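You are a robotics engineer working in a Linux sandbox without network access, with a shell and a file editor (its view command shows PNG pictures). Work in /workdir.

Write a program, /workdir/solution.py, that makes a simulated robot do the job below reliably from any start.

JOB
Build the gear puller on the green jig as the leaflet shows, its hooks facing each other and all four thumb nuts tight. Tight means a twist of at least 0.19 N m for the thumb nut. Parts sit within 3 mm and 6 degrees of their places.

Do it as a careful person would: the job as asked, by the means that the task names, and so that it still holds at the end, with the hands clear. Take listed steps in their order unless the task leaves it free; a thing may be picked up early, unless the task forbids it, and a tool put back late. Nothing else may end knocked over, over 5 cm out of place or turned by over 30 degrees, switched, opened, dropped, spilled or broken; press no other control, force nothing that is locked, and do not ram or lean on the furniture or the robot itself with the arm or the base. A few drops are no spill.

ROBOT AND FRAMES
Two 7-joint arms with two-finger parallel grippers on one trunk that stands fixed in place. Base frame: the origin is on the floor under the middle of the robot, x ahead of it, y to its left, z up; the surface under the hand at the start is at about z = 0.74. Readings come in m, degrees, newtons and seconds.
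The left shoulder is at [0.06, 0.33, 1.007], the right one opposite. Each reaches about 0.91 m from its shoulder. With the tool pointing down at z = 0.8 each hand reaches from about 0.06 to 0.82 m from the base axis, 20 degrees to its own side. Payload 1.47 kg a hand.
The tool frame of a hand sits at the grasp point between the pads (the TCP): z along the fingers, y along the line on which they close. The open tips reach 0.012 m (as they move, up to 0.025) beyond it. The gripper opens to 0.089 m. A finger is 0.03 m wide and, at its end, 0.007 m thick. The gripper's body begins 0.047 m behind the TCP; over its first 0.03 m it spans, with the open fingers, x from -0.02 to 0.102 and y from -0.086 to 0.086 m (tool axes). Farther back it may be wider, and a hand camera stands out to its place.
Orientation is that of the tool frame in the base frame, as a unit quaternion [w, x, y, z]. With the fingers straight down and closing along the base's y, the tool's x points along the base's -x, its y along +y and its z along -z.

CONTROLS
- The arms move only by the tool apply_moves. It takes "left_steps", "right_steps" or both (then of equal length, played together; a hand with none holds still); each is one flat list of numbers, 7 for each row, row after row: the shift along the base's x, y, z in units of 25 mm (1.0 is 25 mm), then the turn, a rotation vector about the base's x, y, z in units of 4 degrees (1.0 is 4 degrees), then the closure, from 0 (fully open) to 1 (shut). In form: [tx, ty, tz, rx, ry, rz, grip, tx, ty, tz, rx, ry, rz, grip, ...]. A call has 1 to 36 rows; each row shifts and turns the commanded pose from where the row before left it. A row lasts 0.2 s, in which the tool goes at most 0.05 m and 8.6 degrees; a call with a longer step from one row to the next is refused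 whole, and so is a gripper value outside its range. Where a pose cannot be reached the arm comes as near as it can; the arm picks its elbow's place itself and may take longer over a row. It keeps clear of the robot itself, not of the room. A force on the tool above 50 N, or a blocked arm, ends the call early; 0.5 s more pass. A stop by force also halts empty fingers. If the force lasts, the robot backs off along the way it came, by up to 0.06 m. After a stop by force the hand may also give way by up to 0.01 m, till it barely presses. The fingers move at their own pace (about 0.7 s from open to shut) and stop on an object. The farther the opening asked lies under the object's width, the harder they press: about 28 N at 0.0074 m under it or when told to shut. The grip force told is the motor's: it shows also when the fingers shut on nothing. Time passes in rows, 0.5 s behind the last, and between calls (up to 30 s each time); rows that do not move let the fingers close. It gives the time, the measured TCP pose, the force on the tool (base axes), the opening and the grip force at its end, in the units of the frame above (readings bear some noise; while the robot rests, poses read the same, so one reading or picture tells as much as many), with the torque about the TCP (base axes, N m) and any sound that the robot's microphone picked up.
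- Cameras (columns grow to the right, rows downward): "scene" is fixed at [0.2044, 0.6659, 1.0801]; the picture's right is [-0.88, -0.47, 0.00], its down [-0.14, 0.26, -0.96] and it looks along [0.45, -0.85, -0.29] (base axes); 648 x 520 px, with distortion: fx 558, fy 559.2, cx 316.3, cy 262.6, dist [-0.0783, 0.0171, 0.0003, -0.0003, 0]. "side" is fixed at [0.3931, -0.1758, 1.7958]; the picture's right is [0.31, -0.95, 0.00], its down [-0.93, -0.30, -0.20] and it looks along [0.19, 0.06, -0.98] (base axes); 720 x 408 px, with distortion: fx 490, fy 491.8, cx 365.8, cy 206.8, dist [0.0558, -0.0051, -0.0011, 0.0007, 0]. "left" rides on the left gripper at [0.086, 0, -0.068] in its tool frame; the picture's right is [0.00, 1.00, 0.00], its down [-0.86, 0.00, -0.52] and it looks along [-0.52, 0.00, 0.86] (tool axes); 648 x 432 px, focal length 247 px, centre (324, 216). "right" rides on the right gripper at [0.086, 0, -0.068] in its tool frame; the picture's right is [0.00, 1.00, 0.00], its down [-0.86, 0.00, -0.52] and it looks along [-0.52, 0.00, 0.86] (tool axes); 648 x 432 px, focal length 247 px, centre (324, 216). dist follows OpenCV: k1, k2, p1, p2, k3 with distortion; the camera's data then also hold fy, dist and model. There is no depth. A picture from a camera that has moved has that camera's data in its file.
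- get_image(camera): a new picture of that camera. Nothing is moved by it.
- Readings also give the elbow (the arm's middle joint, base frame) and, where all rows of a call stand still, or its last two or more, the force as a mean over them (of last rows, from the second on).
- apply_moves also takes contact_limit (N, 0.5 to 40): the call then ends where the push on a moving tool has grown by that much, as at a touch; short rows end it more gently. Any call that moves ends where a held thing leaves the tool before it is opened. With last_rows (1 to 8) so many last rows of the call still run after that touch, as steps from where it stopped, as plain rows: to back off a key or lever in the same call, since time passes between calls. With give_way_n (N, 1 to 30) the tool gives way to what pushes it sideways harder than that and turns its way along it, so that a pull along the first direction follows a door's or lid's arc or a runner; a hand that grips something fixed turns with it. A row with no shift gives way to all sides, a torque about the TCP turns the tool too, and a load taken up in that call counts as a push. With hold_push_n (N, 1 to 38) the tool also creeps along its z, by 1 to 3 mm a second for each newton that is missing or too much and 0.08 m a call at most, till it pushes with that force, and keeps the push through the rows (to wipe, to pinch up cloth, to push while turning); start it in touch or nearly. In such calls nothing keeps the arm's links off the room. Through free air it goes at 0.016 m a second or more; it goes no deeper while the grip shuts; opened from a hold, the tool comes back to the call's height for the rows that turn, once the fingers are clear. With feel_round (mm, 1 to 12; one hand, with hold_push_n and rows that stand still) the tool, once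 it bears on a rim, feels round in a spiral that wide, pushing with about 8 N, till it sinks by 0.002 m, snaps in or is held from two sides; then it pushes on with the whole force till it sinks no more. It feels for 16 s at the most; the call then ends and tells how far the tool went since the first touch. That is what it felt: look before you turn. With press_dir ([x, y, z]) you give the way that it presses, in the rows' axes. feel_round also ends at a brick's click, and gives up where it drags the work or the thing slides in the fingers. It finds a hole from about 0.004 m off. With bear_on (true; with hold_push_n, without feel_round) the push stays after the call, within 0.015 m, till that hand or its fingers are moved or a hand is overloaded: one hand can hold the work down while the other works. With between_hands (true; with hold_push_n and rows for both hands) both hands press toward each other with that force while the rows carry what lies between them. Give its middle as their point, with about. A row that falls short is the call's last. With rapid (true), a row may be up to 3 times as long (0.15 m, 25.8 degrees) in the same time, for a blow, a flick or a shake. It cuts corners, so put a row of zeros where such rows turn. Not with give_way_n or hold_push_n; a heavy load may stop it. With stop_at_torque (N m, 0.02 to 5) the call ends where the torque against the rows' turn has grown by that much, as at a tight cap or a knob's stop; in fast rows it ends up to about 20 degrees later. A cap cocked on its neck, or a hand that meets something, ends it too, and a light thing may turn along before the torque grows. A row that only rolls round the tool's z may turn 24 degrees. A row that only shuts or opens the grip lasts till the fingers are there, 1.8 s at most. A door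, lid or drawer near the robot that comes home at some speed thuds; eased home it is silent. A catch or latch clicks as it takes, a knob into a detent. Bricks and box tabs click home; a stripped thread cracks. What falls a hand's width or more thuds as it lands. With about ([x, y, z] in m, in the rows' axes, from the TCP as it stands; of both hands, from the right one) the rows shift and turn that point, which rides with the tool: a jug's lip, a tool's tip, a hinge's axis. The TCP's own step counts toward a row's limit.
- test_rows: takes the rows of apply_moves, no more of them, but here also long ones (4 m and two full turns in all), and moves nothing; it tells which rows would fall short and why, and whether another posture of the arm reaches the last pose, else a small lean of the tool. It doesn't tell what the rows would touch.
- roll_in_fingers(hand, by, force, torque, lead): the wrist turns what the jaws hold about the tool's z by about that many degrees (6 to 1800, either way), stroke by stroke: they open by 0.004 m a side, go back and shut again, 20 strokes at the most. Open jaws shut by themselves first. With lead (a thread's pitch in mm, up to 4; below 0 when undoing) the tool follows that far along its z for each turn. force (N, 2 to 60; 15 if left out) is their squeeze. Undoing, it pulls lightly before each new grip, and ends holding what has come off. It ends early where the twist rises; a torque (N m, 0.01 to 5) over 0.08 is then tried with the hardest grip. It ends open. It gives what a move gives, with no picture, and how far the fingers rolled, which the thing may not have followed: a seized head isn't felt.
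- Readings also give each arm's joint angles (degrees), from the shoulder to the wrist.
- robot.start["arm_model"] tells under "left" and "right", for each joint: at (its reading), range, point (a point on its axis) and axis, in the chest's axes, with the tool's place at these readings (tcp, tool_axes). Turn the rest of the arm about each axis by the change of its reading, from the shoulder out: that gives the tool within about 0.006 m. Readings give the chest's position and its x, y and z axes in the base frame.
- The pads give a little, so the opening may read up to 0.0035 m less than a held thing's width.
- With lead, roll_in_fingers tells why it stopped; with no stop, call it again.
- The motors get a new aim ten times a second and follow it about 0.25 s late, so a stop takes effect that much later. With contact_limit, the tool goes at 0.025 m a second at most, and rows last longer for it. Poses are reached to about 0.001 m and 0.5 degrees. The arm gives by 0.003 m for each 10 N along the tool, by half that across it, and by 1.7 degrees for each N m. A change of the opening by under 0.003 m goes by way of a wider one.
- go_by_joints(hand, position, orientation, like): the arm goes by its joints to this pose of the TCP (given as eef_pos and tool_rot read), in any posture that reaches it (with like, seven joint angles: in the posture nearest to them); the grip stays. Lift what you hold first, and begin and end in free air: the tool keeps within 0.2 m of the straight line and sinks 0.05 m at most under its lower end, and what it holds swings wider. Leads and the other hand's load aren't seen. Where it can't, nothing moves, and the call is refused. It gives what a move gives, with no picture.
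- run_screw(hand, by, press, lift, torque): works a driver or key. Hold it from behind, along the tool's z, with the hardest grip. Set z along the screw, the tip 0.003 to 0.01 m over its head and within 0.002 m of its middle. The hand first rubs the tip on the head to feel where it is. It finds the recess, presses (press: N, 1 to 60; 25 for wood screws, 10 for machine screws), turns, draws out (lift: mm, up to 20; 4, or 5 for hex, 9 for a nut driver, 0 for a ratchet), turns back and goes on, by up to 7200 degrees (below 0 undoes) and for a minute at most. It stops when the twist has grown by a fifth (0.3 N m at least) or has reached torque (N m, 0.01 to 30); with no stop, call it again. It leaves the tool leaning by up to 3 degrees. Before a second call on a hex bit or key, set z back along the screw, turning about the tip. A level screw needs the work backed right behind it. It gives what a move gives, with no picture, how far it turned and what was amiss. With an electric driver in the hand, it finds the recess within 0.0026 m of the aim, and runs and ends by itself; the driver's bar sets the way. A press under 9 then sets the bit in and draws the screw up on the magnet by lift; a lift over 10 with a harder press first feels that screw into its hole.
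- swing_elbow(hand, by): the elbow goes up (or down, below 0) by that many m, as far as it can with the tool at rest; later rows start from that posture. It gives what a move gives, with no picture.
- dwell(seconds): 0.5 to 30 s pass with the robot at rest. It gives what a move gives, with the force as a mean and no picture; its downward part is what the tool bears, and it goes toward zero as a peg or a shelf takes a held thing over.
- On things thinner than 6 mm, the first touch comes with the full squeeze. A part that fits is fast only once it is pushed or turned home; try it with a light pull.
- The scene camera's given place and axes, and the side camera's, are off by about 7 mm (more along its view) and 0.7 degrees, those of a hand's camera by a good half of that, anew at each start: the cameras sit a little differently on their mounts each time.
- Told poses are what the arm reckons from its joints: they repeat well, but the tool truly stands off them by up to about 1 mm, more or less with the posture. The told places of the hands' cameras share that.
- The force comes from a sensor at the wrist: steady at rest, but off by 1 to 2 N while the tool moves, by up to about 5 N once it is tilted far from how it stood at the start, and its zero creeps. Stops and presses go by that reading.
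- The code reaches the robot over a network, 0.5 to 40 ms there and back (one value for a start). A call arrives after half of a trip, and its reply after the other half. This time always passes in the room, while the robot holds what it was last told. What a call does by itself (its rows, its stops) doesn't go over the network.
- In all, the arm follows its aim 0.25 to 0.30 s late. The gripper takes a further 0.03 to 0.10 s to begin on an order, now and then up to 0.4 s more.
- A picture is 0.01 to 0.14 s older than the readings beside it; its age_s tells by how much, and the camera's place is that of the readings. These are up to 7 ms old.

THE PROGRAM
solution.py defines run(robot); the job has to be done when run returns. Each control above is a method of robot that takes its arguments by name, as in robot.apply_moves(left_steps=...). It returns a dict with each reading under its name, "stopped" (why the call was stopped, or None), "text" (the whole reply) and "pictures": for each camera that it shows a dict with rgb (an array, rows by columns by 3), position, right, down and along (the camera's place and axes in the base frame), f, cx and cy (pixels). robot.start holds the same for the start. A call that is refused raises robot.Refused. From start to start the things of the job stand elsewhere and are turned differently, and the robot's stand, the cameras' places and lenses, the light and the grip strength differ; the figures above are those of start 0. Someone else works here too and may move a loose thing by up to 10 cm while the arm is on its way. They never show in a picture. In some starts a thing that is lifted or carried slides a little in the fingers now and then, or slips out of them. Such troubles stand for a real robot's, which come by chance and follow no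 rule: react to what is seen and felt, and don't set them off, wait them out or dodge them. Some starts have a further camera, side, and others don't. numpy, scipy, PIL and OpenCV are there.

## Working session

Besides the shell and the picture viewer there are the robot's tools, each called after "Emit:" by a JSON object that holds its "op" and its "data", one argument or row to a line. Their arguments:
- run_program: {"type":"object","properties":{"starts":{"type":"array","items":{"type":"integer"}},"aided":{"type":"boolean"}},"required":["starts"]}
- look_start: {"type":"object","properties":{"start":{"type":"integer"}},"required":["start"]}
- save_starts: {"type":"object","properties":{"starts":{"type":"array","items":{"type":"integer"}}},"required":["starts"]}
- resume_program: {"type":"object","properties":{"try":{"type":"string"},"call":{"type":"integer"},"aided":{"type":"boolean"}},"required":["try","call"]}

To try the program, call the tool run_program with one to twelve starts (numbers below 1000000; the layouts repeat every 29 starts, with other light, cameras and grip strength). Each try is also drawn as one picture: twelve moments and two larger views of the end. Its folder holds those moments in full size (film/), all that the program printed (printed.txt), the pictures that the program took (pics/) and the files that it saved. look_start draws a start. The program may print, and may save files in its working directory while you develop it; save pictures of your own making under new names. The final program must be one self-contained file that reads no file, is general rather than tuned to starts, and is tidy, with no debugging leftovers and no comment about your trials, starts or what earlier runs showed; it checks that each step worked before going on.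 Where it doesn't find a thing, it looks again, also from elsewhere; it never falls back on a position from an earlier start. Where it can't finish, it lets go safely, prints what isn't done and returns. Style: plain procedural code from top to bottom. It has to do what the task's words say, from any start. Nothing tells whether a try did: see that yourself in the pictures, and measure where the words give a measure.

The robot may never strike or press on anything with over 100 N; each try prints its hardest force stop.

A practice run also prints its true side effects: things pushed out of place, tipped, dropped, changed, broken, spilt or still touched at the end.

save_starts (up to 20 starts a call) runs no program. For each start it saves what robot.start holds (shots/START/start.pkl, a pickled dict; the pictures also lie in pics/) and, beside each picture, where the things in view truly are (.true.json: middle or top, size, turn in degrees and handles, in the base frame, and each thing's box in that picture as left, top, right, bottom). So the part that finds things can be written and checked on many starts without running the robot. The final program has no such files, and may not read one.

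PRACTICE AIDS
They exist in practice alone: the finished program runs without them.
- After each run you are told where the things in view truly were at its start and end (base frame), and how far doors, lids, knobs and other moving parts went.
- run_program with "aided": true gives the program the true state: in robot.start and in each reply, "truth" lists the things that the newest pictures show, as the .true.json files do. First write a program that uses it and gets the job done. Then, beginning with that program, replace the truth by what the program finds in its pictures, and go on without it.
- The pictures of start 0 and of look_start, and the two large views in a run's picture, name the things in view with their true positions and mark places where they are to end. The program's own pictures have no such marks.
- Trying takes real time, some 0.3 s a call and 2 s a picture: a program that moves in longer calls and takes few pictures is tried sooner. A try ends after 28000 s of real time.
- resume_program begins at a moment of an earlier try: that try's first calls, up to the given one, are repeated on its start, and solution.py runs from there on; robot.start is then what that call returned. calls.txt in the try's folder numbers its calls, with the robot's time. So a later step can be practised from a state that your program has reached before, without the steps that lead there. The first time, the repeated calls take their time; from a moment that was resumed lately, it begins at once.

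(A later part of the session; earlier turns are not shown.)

Emit:
{"op": "run_program", "data": {
  "starts": [2,4,9,15],
  "aided": true
}}

```text
start 2: the program ran to its end; ended at 358 s after 201 calls; force stops 0; side effects: none; picture: runs/027_start2/film.png
truly, at the start (base frame, m): puller bolt middle [0.513, 0.1, 0.76], turned -137.0 degrees; puller bolt middle [0.872, 0.189, 0.76], turned 107.0 degrees; puller bolt middle [0.42, 0.069, 0.76], turned -172.0 degrees; puller bolt middle [0.482, 0.063, 0.76], turned -160.0 degrees; link strap middle [0.497, 0.241, 0.757], turned -97.0 degrees; link strap middle [0.548, 0.233, 0.757], turned -101.0 degrees; link strap middle [0.599, 0.225, 0.757], turned -96.0 degrees; link strap middle [0.651, 0.216, 0.757], turned -99.0 degrees; red puller yoke middle [0.714, 0.022, 0.748], turned -140.0 degrees; puller leg middle [0.658, -0.227, 0.748], turned 96.0 degrees; puller leg middle [0.557, -0.292, 0.748], turned -11.0 degrees; thumb nut middle [0.461, -0.351, 0.748], turned -88.0 degrees; thumb nut middle [0.383, -0.056, 0.748], turned -82.0 degrees; thumb nut middle [0.798, -0.355, 0.748], turned -151.0 degrees; thumb nut middle [0.564, -0.193, 0.748], turned 24.0 degrees; strap rest middle [0.574, 0.229, 0.747], turned -9.0 degrees
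truly, at the end (base frame, m): puller bolt middle [0.513, 0.1, 0.76], turned -137.0 degrees; puller bolt middle [0.872, 0.189, 0.76], turned 107.0 degrees; puller bolt middle [0.42, 0.069, 0.76], turned -172.0 degrees; puller bolt middle [0.482, 0.063, 0.76], turned -160.0 degrees; link strap middle [0.497, 0.241, 0.757], turned -97.0 degrees; link strap middle [0.548, 0.233, 0.757], turned -101.0 degrees; link strap middle [0.611, -0.004, 0.754], turned -3.0 degrees; link strap middle [0.651, 0.216, 0.757], turned -99.0 degrees; red puller yoke middle [0.714, 0.022, 0.748], turned -140.0 degrees; puller leg middle [0.658, -0.227, 0.748], turned 96.0 degrees; puller leg middle [0.557, -0.292, 0.748], turned -11.0 degrees; thumb nut middle [0.609, -0.063, 0.763], turned -86.0 degrees; thumb nut middle [0.383, -0.056, 0.748], turned -82.0 degrees; thumb nut middle [0.798, -0.355, 0.748], turned -151.0 degrees; thumb nut middle [0.592, -0.119, 0.759], turned 14.0 degrees; leaflet middle [0.902, -0.071, 0.882], turned -93.0 degrees

start 4: the program crashed; ended at 108 s after 65 calls; force stops 0; side effects: none; picture: runs/027_start4/film.png
truly, at the start (base frame, m): puller bolt middle [0.456, 0.095, 0.76], turned -113.0 degrees; puller bolt middle [0.504, -0.164, 0.76], turned 147.0 degrees; puller bolt middle [0.722, -0.056, 0.76], turned -14.0 degrees; puller bolt middle [0.625, -0.176, 0.76], turned 178.0 degrees; link strap middle [0.529, 0.198, 0.757], turned -66.0 degrees; link strap middle [0.578, 0.217, 0.757], turned -70.0 degrees; link strap middle [0.626, 0.236, 0.757], turned -65.0 degrees; link strap middle [0.674, 0.255, 0.757], turned -68.0 degrees; red puller yoke middle [0.677, 0.062, 0.748], turned -115.0 degrees; puller leg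 middle [0.705, -0.255, 0.748], turned 79.0 degrees; puller leg middle [0.575, -0.263, 0.748], turned -75.0 degrees; thumb nut middle [0.467, 0.026, 0.748], turned 32.0 degrees; thumb nut middle [0.836, -0.34, 0.748], turned 75.0 degrees; thumb nut middle [0.797, -0.136, 0.748], turned 51.0 degrees; thumb nut middle [0.666, -0.371, 0.748], turned 8.0 degrees; strap rest middle [0.602, 0.227, 0.747], turned 22.0 degrees
truly, at the end (base frame, m): puller bolt middle [0.456, 0.095, 0.76], turned -113.0 degrees; puller bolt middle [0.504, -0.164, 0.76], turned 147.0 degrees; puller bolt middle [0.722, -0.056, 0.76], turned -14.0 degrees; puller bolt middle [0.625, -0.176, 0.76], turned 178.0 degrees; link strap middle [0.529, 0.198, 0.757], turned -66.0 degrees; link strap middle [0.578, 0.217, 0.757], turned -70.0 degrees; link strap middle [0.626, 0.236, 0.757], turned -65.0 degrees; link strap middle [0.674, 0.255, 0.757], turned -68.0 degrees; red puller yoke middle [0.677, 0.062, 0.748], turned -115.0 degrees; puller leg middle [0.705, -0.255, 0.748], turned 79.0 degrees; puller leg middle [0.575, -0.263, 0.748], turned -75.0 degrees; thumb nut middle [0.621, -0.114, 0.76], turned 62.0 degrees; thumb nut middle [0.836, -0.34, 0.748], turned 75.0 degrees; thumb nut middle [0.797, -0.136, 0.748], turned 51.0 degrees; thumb nut middle [0.666, -0.371, 0.748], turned 8.0 degrees; leaflet middle [0.915, -0.061, 0.882], turned -91.0 degrees
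Traceback (most recent call last):
  File "solution.py", line 1902, in run
    a = try_drag(job, hand, name, a, hole, way, azimuth(hole - SHOULDER[hand]) + rng.uniform(-80, 80), tilt, lean * rng.choice([-1, 1]), force)
  File "solution.py", line 1859, in try_drag
    lower(job, hand, raised(tool, .004), .004, 5)
    ~~~~~^^^^^^^^^^^^^^^^^^^^^^^^^^^^^^^^^^^^^^^^
  File "solution.py", line 767, in lower
    if send(job, hand, poses, contact_limit=limit):
       ~~~~^^^^^^^^^^^^^^^^^^^^^^^^^^^^^^^^^^^^^^^
  File "solution.py", line 710, in send
    job["reading"] = job["robot"].apply_moves(**{hand + "_steps": np.round(steps, 6).tolist()}, **options)
                     ~~~~~~~~~~~~~~~~~~~~~~~~^^^^^^^^^^^^^^^^^^^^^^^^^^^^^^^^^^^^^^^^^^^^^^^^^^^^^^^^^^^^^
Refused: row 1 steps farther than a row can; nothing moved

start 9: the program ran to its end; ended at 356 s after 198 calls; force stops 0; side effects: none; picture: runs/027_start9/film.png
truly, at the start (base frame, m): puller bolt middle [0.749, 0.081, 0.76], turned 147.0 degrees; puller bolt middle [0.703, -0.143, 0.76], turned 120.0 degrees; puller bolt middle [0.479, -0.062, 0.76], turned 28.0 degrees; puller bolt middle [0.372, 0.053, 0.76], turned -20.0 degrees; link strap middle [0.606, 0.22, 0.757], turned -89.0 degrees; link strap middle [0.658, 0.22, 0.757], turned -93.0 degrees; link strap middle [0.71, 0.219, 0.757], turned -88.0 degrees; link strap middle [0.762, 0.218, 0.757], turned -91.0 degrees; red puller yoke middle [0.644, 0.066, 0.748], turned -102.0 degrees; puller leg middle [0.597, -0.172, 0.748], turned 83.0 degrees; puller leg middle [0.733, -0.237, 0.748], turned 1.0 degrees; thumb nut middle [0.64, -0.239, 0.748], turned 72.0 degrees; thumb nut middle [0.457, -0.351, 0.748], turned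 13.0 degrees; thumb nut middle [0.471, -0.114, 0.748], turned -11.0 degrees; thumb nut middle [0.756, -0.04, 0.748], turned -128.0 degrees; brass ferrule middle [0.568, 0.345, 0.747], turned -90.0 degrees
truly, at the end (base frame, m): puller bolt middle [0.749, 0.081, 0.76], turned 147.0 degrees; puller bolt middle [0.703, -0.143, 0.76], turned 120.0 degrees; puller bolt middle [0.479, -0.062, 0.76], turned 28.0 degrees; puller bolt middle [0.372, 0.053, 0.76], turned -20.0 degrees; link strap middle [0.585, -0.012, 0.754], turned 2.0 degrees; link strap middle [0.658, 0.22, 0.757], turned -93.0 degrees; link strap middle [0.71, 0.219, 0.757], turned -88.0 degrees; link strap middle [0.762, 0.218, 0.757], turned -91.0 degrees; red puller yoke middle [0.644, 0.066, 0.748], turned -102.0 degrees; puller leg middle [0.597, -0.172, 0.748], turned 83.0 degrees; puller leg middle [0.733, -0.237, 0.748], turned 1.0 degrees; thumb nut middle [0.581, -0.067, 0.763], turned 61.0 degrees; thumb nut middle [0.595, -0.12, 0.761], turned -2.0 degrees; thumb nut middle [0.471, -0.114, 0.748], turned -11.0 degrees; thumb nut middle [0.756, -0.04, 0.748], turned -128.0 degrees; strap rest middle [0.684, 0.219, 0.747], turned -1.0 degrees

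start 15: the program ran to its end; ended at 356 s after 198 calls; force stops 0; side effects: none; picture: runs/027_start15/film.png
truly, at the start (base frame, m): puller bolt middle [0.493, 0.147, 0.76], turned -84.0 degrees; puller bolt middle [0.48, 0.199, 0.76], turned -79.0 degrees; puller bolt middle [0.703, -0.038, 0.76], turned 9.0 degrees; puller bolt middle [0.742, -0.065, 0.76], turned -127.0 degrees; link strap middle [0.596, 0.349, 0.757], turned -91.0 degrees; link strap middle [0.648, 0.346, 0.757], turned -95.0 degrees; link strap middle [0.7, 0.344, 0.757], turned -90.0 degrees; link strap middle [0.752, 0.341, 0.757], turned -93.0 degrees; red puller yoke middle [0.728, 0.19, 0.748], turned 166.0 degrees; puller leg middle [0.638, -0.151, 0.748], turned 110.0 degrees; puller leg middle [0.752, 0.074, 0.748], turned 77.0 degrees; thumb nut middle [0.567, -0.078, 0.748], turned 109.0 degrees; thumb nut middle [0.823, -0.219, 0.748], turned 147.0 degrees; thumb nut middle [0.438, -0.128, 0.748], turned -161.0 degrees; thumb nut middle [0.448, 0.023, 0.748], turned 179.0 degrees; brass ferrule middle [0.568, 0.445, 0.747], turned -90.0 degrees
truly, at the end (base frame, m): puller bolt middle [0.493, 0.147, 0.76], turned -84.0 degrees; puller bolt middle [0.48, 0.199, 0.76], turned -79.0 degrees; puller bolt middle [0.703, -0.038, 0.76], turned 9.0 degrees; puller bolt middle [0.742, -0.065, 0.76], turned -127.0 degrees; link strap middle [0.596, 0.349, 0.757], turned -91.0 degrees; link strap middle [0.582, 0.092, 0.754], turned 180.0 degrees; link strap middle [0.7, 0.344, 0.757], turned -90.0 degrees; link strap middle [0.752, 0.341, 0.757], turned -93.0 degrees; red puller yoke middle [0.728, 0.19, 0.748], turned 166.0 degrees; puller leg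 middle [0.638, -0.151, 0.748], turned 110.0 degrees; puller leg middle [0.752, 0.074, 0.748], turned 77.0 degrees; thumb nut middle [0.622, 0.01, 0.764], turned -179.0 degrees; thumb nut middle [0.823, -0.219, 0.748], turned 147.0 degrees; thumb nut middle [0.438, -0.128, 0.748], turned -161.0 degrees; thumb nut middle [0.628, -0.019, 0.76], turned -149.0 degrees; strap rest middle [0.674, 0.345, 0.747], turned -3.0 degrees
```

```bash
cd /workdir; grep -h DRAG runs/027_*/log.txt | cut -d' ' -f4- | sed 's/^.*DRAG //' | sort -k1,1 -k3,3n -k5,5n | cut -c1-130
```

```text
nut f 0 t 20 -16 rel -169 high -0.1 end [-0.31 0.06 -1.3] got 7 tilt 0 44 [-0.30 0.10 0.00]
nut f 0 t 20 -16 rel 144 high -0.6 end [0.50 0.14 -1.9] got 8 tilt 0 45 [-0.60 -0.30 0.40]
nut f 0 t 20 16 rel 118 high -0.0 end [-0.02 0.63 -1.2] got 10 tilt 0 0 [-0.40 -0.10 0.10]
nut f 0 t 20 16 rel 158 high -0.6 end [-0.23 0.47 -1.3] got -1 tilt 0 0 [0.40 -0.30 0.40]
nut f 0 t 35 -28 rel 40 high -1.9 end [0.15 -0.06 -0.63] got 22 tilt 0 0 [0.90 0.40 4.7]
nut f 0 t 35 16 rel -22 high -0.2 end [0.98 -0.27 -0.77] got 10 tilt 0 42 [-0.20 -0.10 0.00]
nut f 0 t 35 16 rel -36 high -0.8 end [0.26 -0.53 -1.3] got 23 tilt 0 0 [0.80 -0.20 3.0]
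nut f 0 t 35 16 rel 110 high -0.4 end [-0.27 0.09 -1.7] got 6 tilt 0 26 [0.00 0.10 0.50]
nut f 0 t 35 16 rel 57 high -0.6 end [0.36 -0.28 -1.4] got 31 tilt 0 0 [-0.10 -0.20 0.20]
nut f 0 t 35 28 rel -62 high -0.9 end [0.68 0.00 -1.5] got 7 tilt 0 0 [-0.50 -0.20 0.10]
nut f 0 t 35 28 rel 104 high -2.2 end [-16.6 1.1 -2.8] got 30 tilt 0 0 [-0.80 0.00 3.3]
nut f 0 t 35 28 rel 134 high -2.5 end [-0.37 -0.33 -2.8] got 25 tilt 0 90 [-1.1 0.40 3.2]
nut f 3 t 20 -16 rel 83 high -0.2 end [1.3 -0.10 -6.8] got 1 tilt 0 0 [-0.20 -0.10 0.30]
nut f 3 t 20 -16 rel 95 high -2.4 end [1.9 0.12 -14.8] got 13 tilt 0 0 [1.2 0.70 3.7]
nut f 3 t 20 16 rel 145 high -0.5 end [0.19 -0.61 -9.3] got -1 tilt 0 0 [0.20 0.00 0.10]
nut f 3 t 35 -28 rel -7 high -1.8 end [0.76 0.63 -1.9] got 32 tilt 0 0 [1.8 -0.30 3.5]
nut f 3 t 35 -28 rel 10 high -1.0 end [0.40 -0.55 -1.2] got 26 tilt 0 0 [1.1 -1.1 3.3]
nut f 3 t 35 -28 rel 36 high -2.2 end [0.64 0.79 -1.5] got 28 tilt 0 0 [1.0 0.50 2.9]
nut f 3 t 35 16 rel -18 high -0.2 end [-0.44 -0.10 -3.4] got 10 tilt 0 0 [-0.20 -0.10 0.00]
nut f 3 t 35 16 rel -2 high -0.3 end [0.12 0.44 -7.2] got 1 tilt 0 0 [0.50 -0.70 0.20]
nut f 3 t 35 16 rel -33 high -1.4 end [-0.32 -0.03 -4.9] got 11 tilt 0 0 [0.20 0.00 0.00]
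nut f 3 t 35 16 rel 138 high -0.5 end [0.13 -0.38 -8.0] got -1 tilt 0 0 [0.30 0.00 0.30]
nut f 3 t 35 28 rel 118 high -1.2 end [-0.28 0.01 -5.1] got 13 tilt 0 45 [0.40 -0.20 0.20]
nut f 3 t 35 28 rel 134 high -1.8 end [-0.01 0.08 -2.6] got 31 tilt 0 0 [-1.5 0.20 3.5]
strap f 0 t 20 -16 rel -128 high -0.7 end [-1.3 0.32 -0.93] got 17 tilt 0 0 [-4.3 1.1 4.7]
strap f 0 t 20 -16 rel 72 high -0.7 end [0.03 0.34 -0.83] got 21 tilt 0 0 [0.30 0.30 2.3]
strap f 0 t 35 -16 rel -16 high -0.3 end [-0.42 -0.43 -1.1] got 18 tilt 0 0 [0.30 -0.40 1.8]
strap f 0 t 35 -28 rel 174 high -1.4 end [-0.14 -0.11 -1.4] got 20 tilt 0 0 [-1.8 0.70 3.5]
strap f 0 t 35 -28 rel 78 high -1.8 end [0.68 0.80 -1.9] got 22 tilt 0 0 [0.60 -0.10 3.5]
strap f 0 t 35 16 rel -21 high -1.4 end [-0.52 -0.39 -1.6] got 20 tilt 0 0 [1.2 -0.10 2.9]
strap f 0 t 35 16 rel 166 high -0.4 end [0.43 0.15 -0.77] got 19 tilt 0 0 [-1.7 0.00 3.1]
strap f 3 t 20 -16 rel 109 high -1.0 end [-0.42 0.37 -0.63] got 21 tilt 0 0 [0.50 -0.30 2.8]
strap f 3 t 20 -16 rel 149 high -1.0 end [0.38 -0.79 -0.93] got 22 tilt 0 0 [1.3 0.80 3.0]
strap f 3 t 20 16 rel 102 high -0.3 end [0.42 -0.36 0.47] got 11 tilt 0 0 [-2.0 -0.50 2.8]
strap f 3 t 35 -16 rel -115 high -0.3 end [0.24 0.11 -0.67] got 21 tilt 0 0 [-1.5 0.90 3.2]
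strap f 3 t 35 16 rel -144 high -1.2 end [0.30 0.30 -1.4] got 21 tilt 0 0 [-1.6 -0.30 3.2]
strap f 3 t 35 16 rel 142 high -0.1 end [0.20 -0.25 -0.87] got 17 tilt 0 0 [-1.6 0.20 3.0]
strap f 3 t 35 28 rel -70 high -2.3 end [-0.18 0.12 -2.7] got 21 tilt 0 0 [1.8 0.10 4.5]
strap f 3 t 35 28 rel -76 high -2.0 end [0.56 -0.34 -1.9] got 21 tilt 0 0 [1.9 0.20 3.7]
```

```bash
cd /workdir && ls && wc -l src/*
```

```text
boltstat.py
both.sh
build.py
crop.py
ctest.py
dev1.py
dev2.py
dev3.py
drops.py
dropset.pkl
dropsim.py
droptest.py
dtest.py
ed.py
etest.py
etest2.py
ev.sh
events.sh
exp_drag.py
exp_drag2.py
exp_drop.py
exp_drop2.py
exp_drop3.py
exp_nut.py
exp_ratchet.py
exp_turn.py
exp_weak.py
fallsim.py
far.py
geo.py
heldstat.py
ht.py
jigs.pkl
kin0.py
layouts.py
leafchk.py
lib0.py
logv.sh
look.py
mkdrops.py
mkresume.py
mounts.pkl
mtest.py
natdrops.py
o1.txt
o2.txt
off.py
pics
plansim.py
ps1.txt
ps2.txt
replay.py
runs
setsim.py
settle.py
settled1.pkl
settled2.pkl
settled9.pkl
shots
show_truth.py
solution.py
src
src_v1
src_v2
src_v3
src_v4
src_v5
src_v6
src_v7
src_v8
start0
stest.py
stocktest.py
t1.py
t2.py
t3.py
t4.py
torq.py
view.py
yokes.pkl
ytest.py
ytile.py
  148 src/a_geometry.py
   88 src/b_shapes.py
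   94 src/c_fit.py
  321 src/d_find.py
  206 src/e_arm.py
  273 src/f_plan.py
  179 src/g_stock.py
  203 src/h_handle.py
  303 src/i_seat.py
   30 src/z_debug.py
 1845 total
run 021 = stress (exp_drop2.py: drops anywhere, <=8) aided 47-58 after check_jig/is_double/earlier
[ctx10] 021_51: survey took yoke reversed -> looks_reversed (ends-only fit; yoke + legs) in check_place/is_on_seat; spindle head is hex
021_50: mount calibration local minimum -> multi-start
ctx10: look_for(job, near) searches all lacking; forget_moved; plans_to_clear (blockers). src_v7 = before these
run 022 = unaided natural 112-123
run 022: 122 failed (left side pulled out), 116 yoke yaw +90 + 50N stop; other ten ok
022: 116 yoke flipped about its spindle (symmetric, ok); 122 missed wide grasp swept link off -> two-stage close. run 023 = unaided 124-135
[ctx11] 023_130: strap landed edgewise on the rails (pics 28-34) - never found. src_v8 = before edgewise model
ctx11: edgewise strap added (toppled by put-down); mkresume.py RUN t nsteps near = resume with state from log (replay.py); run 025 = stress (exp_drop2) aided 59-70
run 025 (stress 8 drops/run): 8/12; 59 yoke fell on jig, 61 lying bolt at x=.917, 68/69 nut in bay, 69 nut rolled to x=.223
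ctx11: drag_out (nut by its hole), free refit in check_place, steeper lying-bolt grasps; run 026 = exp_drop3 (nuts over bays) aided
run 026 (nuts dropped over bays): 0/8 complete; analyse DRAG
```

```bash
cd /workdir && cat src/f_plan.py 2>/dev/null || ls src
```

```text
# ---------------------------------------------------------------- choosing grasps

MAP_CORNER, MAP_SIZE = np.array([0.1, -0.75]), (1000, 1500)
MARGINS = (1, 2, 4)
SYMMETRY = {"bolt": 60, "nut": 15, "strap": 180}


def everything(job):
    return [job["jig"]] + job["fixtures"] + job["seated"] + job["loose"]


def box_points(x, y, z, spacing):
    """Points over the faces of a box that is given by its three ranges in mm."""
    axes = [np.linspace(low, high, int(np.ceil(abs(high - low) / spacing)) + 1) for low, high in (x, y, z)]
    points = np.stack(np.meshgrid(*axes), axis=-1).reshape(-1, 3)
    return points[(points == [x[0], y[0], z[0]]).any(axis=1) | (points == [x[1], y[1], z[1]]).any(axis=1)] * MM


@lru_cache(None)
def gripper_points(opening, width):
    """Points over a gripper that stands at this opening, with its tips as far out as they come on a part of this width."""
    pad, tip = opening / 2 / MM, tip_reach(width) / MM
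    finger = np.vstack([box_points((-15.5, 15.5), (pad, pad + 7), (tip - 36, tip), 7),
                        box_points((-8, 8), (pad + 8, pad + 14.5), (tip - 36, tip - 14), 9),
                        box_points((-17, 17), (pad, pad + 34), (-50, tip - 44), 18)])
    return np.vstack([finger, finger * [1, -1, 1], box_points((-42, 112), (-45, 45), (-100, -48), 30)])


def relief(job):
    """Maps in mm cells of how high things stand, grown sideways by each of the margins."""
    heights = np.full(MAP_SIZE, TABLE - MM, np.float32)
    tops = [apply(thing["pose"], piece) for thing in everything(job) for piece in SHAPES[thing["kind"]]["pieces"]]
    for rise in np.arange(0, 0.3, 0.005):
        band = oblong(rise / LEAFLET_SLOPE - 0.009, 0.16, -LEAFLET_WIDTH / 2 - 0.007, LEAFLET_WIDTH / 2 + 0.007)
        tops.append(apply(job["leaflet"], at_height(band, rise + 0.005)))
    for top in sorted(tops, key=lambda corners: corners[:, 2].max()):
        cells = ((top[:, :2] - MAP_CORNER) / MM * 16)[:, ::-1].astype(np.int32)
        cv2.fillConvexPoly(heights, cv2.convexHull(cells), float(top[:, 2].max()), shift=4)
    return [cv2.dilate(heights, cv2.getStructuringElement(cv2.MORPH_ELLIPSE, (2 * m + 1, 2 * m + 1))) for m in MARGINS]


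def cells_of(points):
    return tuple(np.clip(((points[:, :2] - MAP_CORNER) / MM).round().astype(int), 0, np.array(MAP_SIZE) - 1).T)


def crowding(maps, tool, points):
    """The cost of how near the points of a tool come to things: 0 with room to spare, infinite in collision."""
    points = apply(tool, points)
    cells = cells_of(points)
    for heights, cost in zip(maps[::-1], (0, 4, 14)):
        if (points[:, 2] > heights[cells]).all():
            return cost
    return np.inf


def grasps_at(use, site, sides, width, touch, lows, tilts, slides=(0,), leans=(0,), cost=0.0):
    """Grasps round a site of a part (all in mm and degrees, in the part's frame).

    Their use is to "seat" the part, to "turn" it over, or only to "move" it to a better place. The pads should
    cover the patch touch = (half its length, lowest z, highest z). A low is the height of the lowest fingertip;
    a slide moves the fingers towards the camera's side.
    """
    half, bottom, top = touch
    patch = np.array([[x, 0, z] for x in np.linspace(-half, half, 7) for z in np.linspace(bottom, top, 7)])
    tip, grasps = tip_reach(width * MM) / MM, []
    corners = prism(oblong(-15.5, 15.5, -width / 2 - 7, width / 2 + 7), tip, tip)
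    for low, tilt, slide, lean in product(lows, tilts, slides, leans):
        tool = shifted(pointing(0, tilt, lean), (slide, 0, (bottom + top) / 2))
        tool = shifted(tool, tool[:3, 2] * (low - apply(tool, corners)[:, 2].min()) / tool[2, 2])
        x, _, z = apply(inverse(tool), patch).T
        covered = ((np.abs(x) < 15) & (z < tip - 0.3) & (z > tip - 36)).mean()
        if covered > 0.12:
            tool[:3, 3] *= MM
            price = cost + 0.25 * abs(tilt) + 2.0 * abs(lean) + 0.4 * abs(slide) + 15 * (1 - covered)
            grasps += [{"tool": flat(site[0] * MM, site[1] * MM, 0, side) @ tool, "width": width * MM, "cost": price,
                        "low": low * MM, "side": side, "use": "move" if lean else use} for side in sides]
    return grasps


ALL_ROUND, LENGTHWISE, CROSSWISE = range(0, 360, 15), (0, 180), (90, 270)
LEANS = (0, 4, -4, 8, -8, 16, -16, 24, -24)
LEG_GRASPS = [grasp for use, x, width, cost in (("seat", -41, 15, 0), ("seat", -34, 15.5, 2), ("turn", -24, 16, 8),
                                                ("seat", -52, 14, 4), ("move", -63, 13, 12)) for side in LENGTHWISE
              for grasp in grasps_at(use, (x, 0), [side], width, (14, 1, 15), (2, 12.6), range(0, 43, 6), (0,), LEANS, cost + side / 60)]
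EDGEWISE_LEG_GRASPS = [grasp for use, x in (("turn", -24), ("move", -41), ("move", -60))
                       for grasp in grasps_at(use, (x, 0), LENGTHWISE, 16, (14, 3, 16), (2,), range(0, 43, 6), (0,), LEANS[:5])]
GRASPS = {
    "bolt": grasps_at("seat", (0, 0), ALL_ROUND, 8, (0, 24, 37), (21,), (0, 6, 12), (0, 5, -5))
    + grasps_at("seat", (0, 0), ALL_ROUND, 8, (0, 22, 37), (16,), range(18, 43, 6), (0, 5, -5))
    + grasps_at("move", (0, 0), ALL_ROUND, 8, (0, 22, 37), (16,), (48, 54), (0, -6)),
    "nut": grasps_at("seat", (0, 0), ALL_ROUND, 23.5, (0, 4.5, 14.5), (3.5,), (0,))
    + grasps_at("seat", (0, 0), ALL_ROUND, 23.5, (0, 4.5, 14.5), (2.5,), (12,), cost=45)
    + grasps_at("move", (0, 0), ALL_ROUND, 23.5, (0, 4.5, 14.5), (1.5,), range(0, 49, 6), (0, 5, 9, -5, -9)),
    "strap": grasps_at("seat", (0, 0), LENGTHWISE, 20, (14, 0.7, 3.3), (0.2,), (0, 2, 4))
    + [grasp for x, low in product((10, -10, 20, -20, 30, -30), (0.2, -3))
       for grasp in grasps_at("move", (x, 0), LENGTHWISE, 20, (14, 0.7, 3.3), (low,), (0, 3), cost=abs(x) / 3 + low)]
    + grasps_at("move", (0, 0), CROSSWISE, 75, (4, -2, 6), (-4, -8, -12), range(0, 49, 6), (0, 6), cost=10)
    + grasps_at("move", (0, 0), CROSSWISE, 75, (4, -2, 6), (0.2,), range(0, 37, 6), (0, 6, 11), cost=25)
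    + [grasp for x in (0, 18, -18)
       for grasp in grasps_at("move", (x, 0), LENGTHWISE, 20, (14, 0.7, 3.3), (0.2,), (8, 14, 20, 26), (0, 6), cost=50)],
    "edgewise strap": [grasp for x in (0, 12, -12, 24, -24) for grasp in
                       grasps_at("turn", (x, 0), LENGTHWISE, 4, (12, 12, 19), (11,), range(0, 43, 6), (0,), LEANS[:7], abs(x) / 3)],
    "yoke": grasps_at("seat", (0, 0), LENGTHWISE, 84, (3, 1, 15), (1.5,), range(0, 43, 6), (0, 6))
    + [grasp for x, side in product((31, -31), LENGTHWISE)
       for grasp in grasps_at("move", (x, 0), [side], 11, (14, 7, 9), (1.5,), range(0, 37, 6), (0,), LEANS[:7], 10)]
    + [grasp for y, side in ((-23, 90), (-28, 90), (23, 270), (28, 270))
       for grasp in grasps_at("move", (0, y), [side], 22.5, (14, 1, 15), (2,), range(0, 49, 6), (0,), LEANS[:5], abs(y) - 15)],
    "left leg": LEG_GRASPS,
    "right leg": LEG_GRASPS,
    "hook-up leg": EDGEWISE_LEG_GRASPS,
    "hook-down leg": EDGEWISE_LEG_GRASPS,
    "lying bolt": grasps_at("turn", (6, 0), [0], 8, (10, 4.5, 5.5), (1,), [-32], [-9.5])
    + grasps_at("move", (4, 0), LENGTHWISE, 8, (12, 4.5, 5.5), (1,), range(0, 61, 6), (0, 9), LEANS[:7])
    + grasps_at("move", (0, 0), CROSSWISE, 39.3, (3, 3, 7), (1,), range(0, 55, 6), (0, 6, 11, 17, -6, -11), cost=15),
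    "lying nut": grasps_at("turn", (0, 0), [0], 23.5, (5, 11, 12), (1,), [-32], [2])
    + grasps_at("move", (0, 0), LENGTHWISE, 23.5, (5, 11, 12), (2, 5), range(0, 43, 6), (0,), LEANS + (32, -32)),
    "upturned nut": grasps_at("turn", (0, 0), ALL_ROUND, 16.1, (0, 12, 15), (11.8,), [0])
    + grasps_at("move", (0, 0), ALL_ROUND, 23.5, (0, 0.5, 10.5), (1.5,), range(0, 43, 6), (0, 5, -5)),
}

# Grasps for tight places, in which only a corner of each pad gets hold of a part: its sites, sides, width, patch and lows.
PINCHES = {
    "strap": [([(x, 0) for x in (0, 10, -10, 20, -20)], (0, 180), 20, (4, 0.7, 3.3), (0.2, -3)),
              ([(27.5, 0), (-27.5, 0)], ALL_ROUND, 20, (0, 0.7, 3.3), (0.2, -3)),
              ([(0, 0)], (80, 90, 100, 260, 270, 280), 75, (0, 0.7, 3.3), (0.2, -3))],
    "nut": [([(0, 0)], ALL_ROUND, 23.5, (0, 4.5, 14.5), (3, 7, 10.5))],
    "upturned nut": [([(0, 0)], ALL_ROUND, 23.5, (0, 0.5, 10.5), (2, 7)), ([(0, 0)], ALL_ROUND, 16.1, (0, 12, 15), (11.8,))],
    "lying nut": [([(0, 0)], (0, 180), 23.5, (4, 10, 13), (3, 8)), ([(-2, 0)], (75, 90, 105, 255, 270, 285), 15, (3, 6, 17), (4, 12))],
}
for kind, pinches in PINCHES.items():
    GRASPS[kind] += [grasp for sites, *rest in pinches for site in sites
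                     for grasp in grasps_at("move", site, *rest, (-15, 0, 15, 30, 45), (0, 7, -7, 13, -13), (0, 6, -6), 70)]
TAKING_OVER = {"leg": grasps_at("move", (-62, 0), LENGTHWISE, 14, (14, 1, 15), (-2,), [0]),
               "nut": grasps_at("move", (0, 0), LENGTHWISE, 23.5, (0, 4.5, 14.5), (6.5,), [0])}
MEETING_PLACE = (0.45, 0, 0.92)
# Where an edgewise strap comes to lie, seen from itself, when it is let go of at a slant.
TOPPLED = pose((0, 0.002, 0), (30, 0, 0)) @ pose((0, 0.017, 0))


def tool_cost(maps, hand, tool, points):
    """The cost of working at this tool pose, from the arm's reach and the room round the fingers."""
    spare, roll = reach(hand, np.array([tool, raised(tool, 0.055)]))
    wrist = apply(tool, (0, 0, -HAND_LENGTH))
    across = -SIDE[hand] * azimuth(wrist - SHOULDER[hand])
    if spare.min() < 0.002 or spare.max() > 0.36 or np.abs(roll).max() > 162 or wrist[0] < 0.22 or across > 56:
        return np.inf
    return crowding(maps, tool, points) + max(0.0, 0.012 - spare.min()) * 300 + abs(roll[0]) / 90 + max(0.0, across - 42) * 1.5


def best_gap(maps, hand, tool, width):
    """The cost of a tool pose with the fingers apart for a part of this width, and the opening that suits it."""
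    wide, narrow = (min(width + more, WIDE_OPEN) for more in (0.012, 0.005))
    cost = tool_cost(maps, hand, tool, gripper_points(wide, width))
    if cost < 4:
        return cost, wide
    return min((cost, wide), (tool_cost(maps, hand, tool, gripper_points(narrow, width)) + 3, narrow))


def best_seating(maps, hand, kind, seat, held, width):
    """The cheapest of the like ways to put a held part on its seat: cost, the part's pose, opening to let go."""
    ways = []
    for turn in range(0, 360, SYMMETRY.get(kind, 360)):
        place = seat @ flat(0, 0, 0, turn)
        cost, opening = best_gap(maps, hand, place @ inverse(held), width)
        ways.append((cost, turn, place, opening))
    cost, _, place, opening = min(ways, key=lambda way: way[:2])
    return cost, place, opening


def meeting(hand, held, kind):
    """The poses of the giving and the taking tool at which a part, held as this kind, can change hands. Or None."""
    centred = pose(-middle_of(kind, pose()))
    for yaw, roll, grasp in product(LENGTHWISE, (45, -45, 90, -90), TAKING_OVER[family(kind)]):
        place = flat(*MEETING_PLACE, yaw) @ pose(turn=(roll, 0, 0)) @ centred
        tools = place @ inverse(held), place @ grasp["tool"]
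        if all(tool[0, 0] > 0.5 and tool[2, 2] < 0.15 and tool[1, 2] * side < -0.5 for tool, side in zip(tools, (SIDE[hand], -SIDE[hand]))):
            return tools
    return None


def grasp_prices(job, maps, kind, step):
    """The costs, by (hand, number of grasp), of the grasps that seat a part for a step, or turn it the way that is wanted."""
    prices, wanted, seat = {}, step["kind"], job["jig"]["pose"] @ step["seat"]
    for hand, (number, grasp) in product(HANDS, enumerate(GRASPS[kind])):
        if grasp["use"] == ("seat" if kind == wanted else "turn"):
            held, cost = inverse(grasp["tool"]), 0
            if kind == wanted:
                cost = best_seating(maps, hand, kind, seat, held, grasp["width"])[0]
            elif family(kind) == "leg" and not meeting(hand, held @ LIES[kind] @ inverse(LIES[wanted]), wanted):
                cost = np.inf
            if cost < np.inf:
                prices[hand, number] = cost + grasp["cost"]
    return prices


def best_grasp(maps, part, prices):
    """The cheapest grasp on a part, given their prices. Grasps like those that have failed on it cost more."""
    best, grasps = {"cost": np.inf}, GRASPS[part["kind"]]
    for (hand, number), price in sorted(prices.items(), key=lambda item: item[1]):
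        if price >= best["cost"]:
            break
        grasp = grasps[number]
        tool = part["pose"] @ grasp["tool"]
        cost, opening = best_gap(maps, hand, tool, grasp["width"])
        cost += 12 * sum(length(turn_between(tool, failed)) < 10 for failed in part.get("failed", []))
        if price + cost < best["cost"]:
            best = {"cost": price + cost, "hand": hand, "grasp": grasp, "opening": opening, "part": part}
    return best


def plan_fetch(job, parts, step, only_move=False):
    """Which of these like parts to take for a step and how: directly if that is good, or else by way of the table."""
    maps, kind = relief(job), parts[0]["kind"]
    direct = {key: price + 3 * is_parked(job, key[0]) for key, price in grasp_prices(job, maps, kind, step).items()}
    by_table = {(hand, number): grasp["cost"] + 25 + min(direct.values(), default=0) + 3 * is_parked(job, hand)
                for hand, (number, grasp) in product(HANDS, enumerate(GRASPS[kind]))}
    plans = []
    for part in parts:
        plan = best_grasp(maps, part, by_table)
        plans.append({**plan, "direct": False, "cost": plan["cost"] + 10 * part.get("moves", 0)})
        if part["pose"][2, 3] in FLOORS and not only_move:
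            plans.append({**best_grasp(maps, part, direct), "direct": True})
    return {**min(plans, key=lambda plan: plan["cost"]), "step": step}


def tool_to_leave(hold, place):
    """The tool's pose that leaves a held part at a place on the table, a little above it if the fingers reach lower."""
    tool = place @ inverse(hold["held"])
    return raised(tool, max(0.0, TABLE + 0.2 * MM - apply(tool, gripper_points(hold["width"], hold["width"]))[:, 2].min()))


def plan_put_down(job, hold, step):
    """A free place on the table where a held part can be left and then taken well, and the opening to let go of it."""
    part, hand, jig = hold["part"], hold["hand"], job["jig"]["pose"]
    maps, corners = relief(job), SHAPES[part["kind"]]["corners"]
    prices = grasp_prices(job, maps, part["kind"], step)
    taken = np.vstack([points_of(thing) for thing in everything(job)])[:, :2]
    middle = middle_of(part["kind"], pose()) * [1, 1, 0]
    room = np.linalg.norm(corners[:, :2] - middle[:2], axis=1).max() + 0.04
    spots = [jig[:2, 3] + (x, y) for x in np.arange(-0.24, 0.05, 0.02) for y in np.arange(-0.28, 0.29, 0.02) if max(-x, abs(y)) > 0.11]
    spots.sort(key=lambda spot: max(0.0, room - np.linalg.norm(taken - spot, axis=1).min()) * 10 + length(spot - jig[:2, 3]))
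    best = (np.inf, part["pose"], hold["width"] + 0.005)
    for rank, (x, y) in enumerate(spots[:200:4]):
        if best[0] < 2 * rank + min(prices.values(), default=0) + 4:
            break
        for yaw in range(0, 360, 30):
            place = flat(x, y, TABLE, yaw) @ pose(-middle)
            cost, opening = best_gap(maps, hand, tool_to_leave(hold, place), hold["width"])
            cost += 2 * rank + length(turn_between(job["aim"][hand] @ hold["held"], place)) / 90
            if cost < best[0]:
                cost += min(best_grasp(maps, {"kind": part["kind"], "pose": place}, prices)["cost"], 200)
                best = min(best, (cost, place, opening), key=lambda item: item[0])
    return best[1:]


def plan_drag(job, nut):
    """How to drag a nut into the open with a corner of the shut fingers in its hole: cost, hand, the tool's pose, the way."""
    maps, fingers, shares = relief(job), gripper_points(0.0, 0.0), np.linspace(0, 1, 7)

    def overlap(way):
        points = np.vstack([points_of(nut) + way * share + UP * 3 * MM for share in shares])
        return sum((points[:, 2] < heights[cells_of(points)]).sum() for heights in maps)

    way, hole = min(at_height(arc(0.055), 0), key=overlap), apply(nut["pose"], (0, 0, (NUT_HEIGHT - 1.5) * MM))
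    plans = []
    for hand, side, tilt, lean in product(HANDS, ALL_ROUND, (20, -20, 35), (16, -16, 28, -28)):
        tool = pointing(side, tilt, lean)
        tool = shifted(tool, hole - min(apply(tool, fingers), key=lambda point: point[2]))
        cost = max(tool_cost(maps, hand, shifted(tool, way * share), fingers) for share in shares)
        plans.append((cost + (abs(tilt) + abs(lean)) / 10, hand, tool, way))
    return min(plans, key=lambda plan: plan[0])
```

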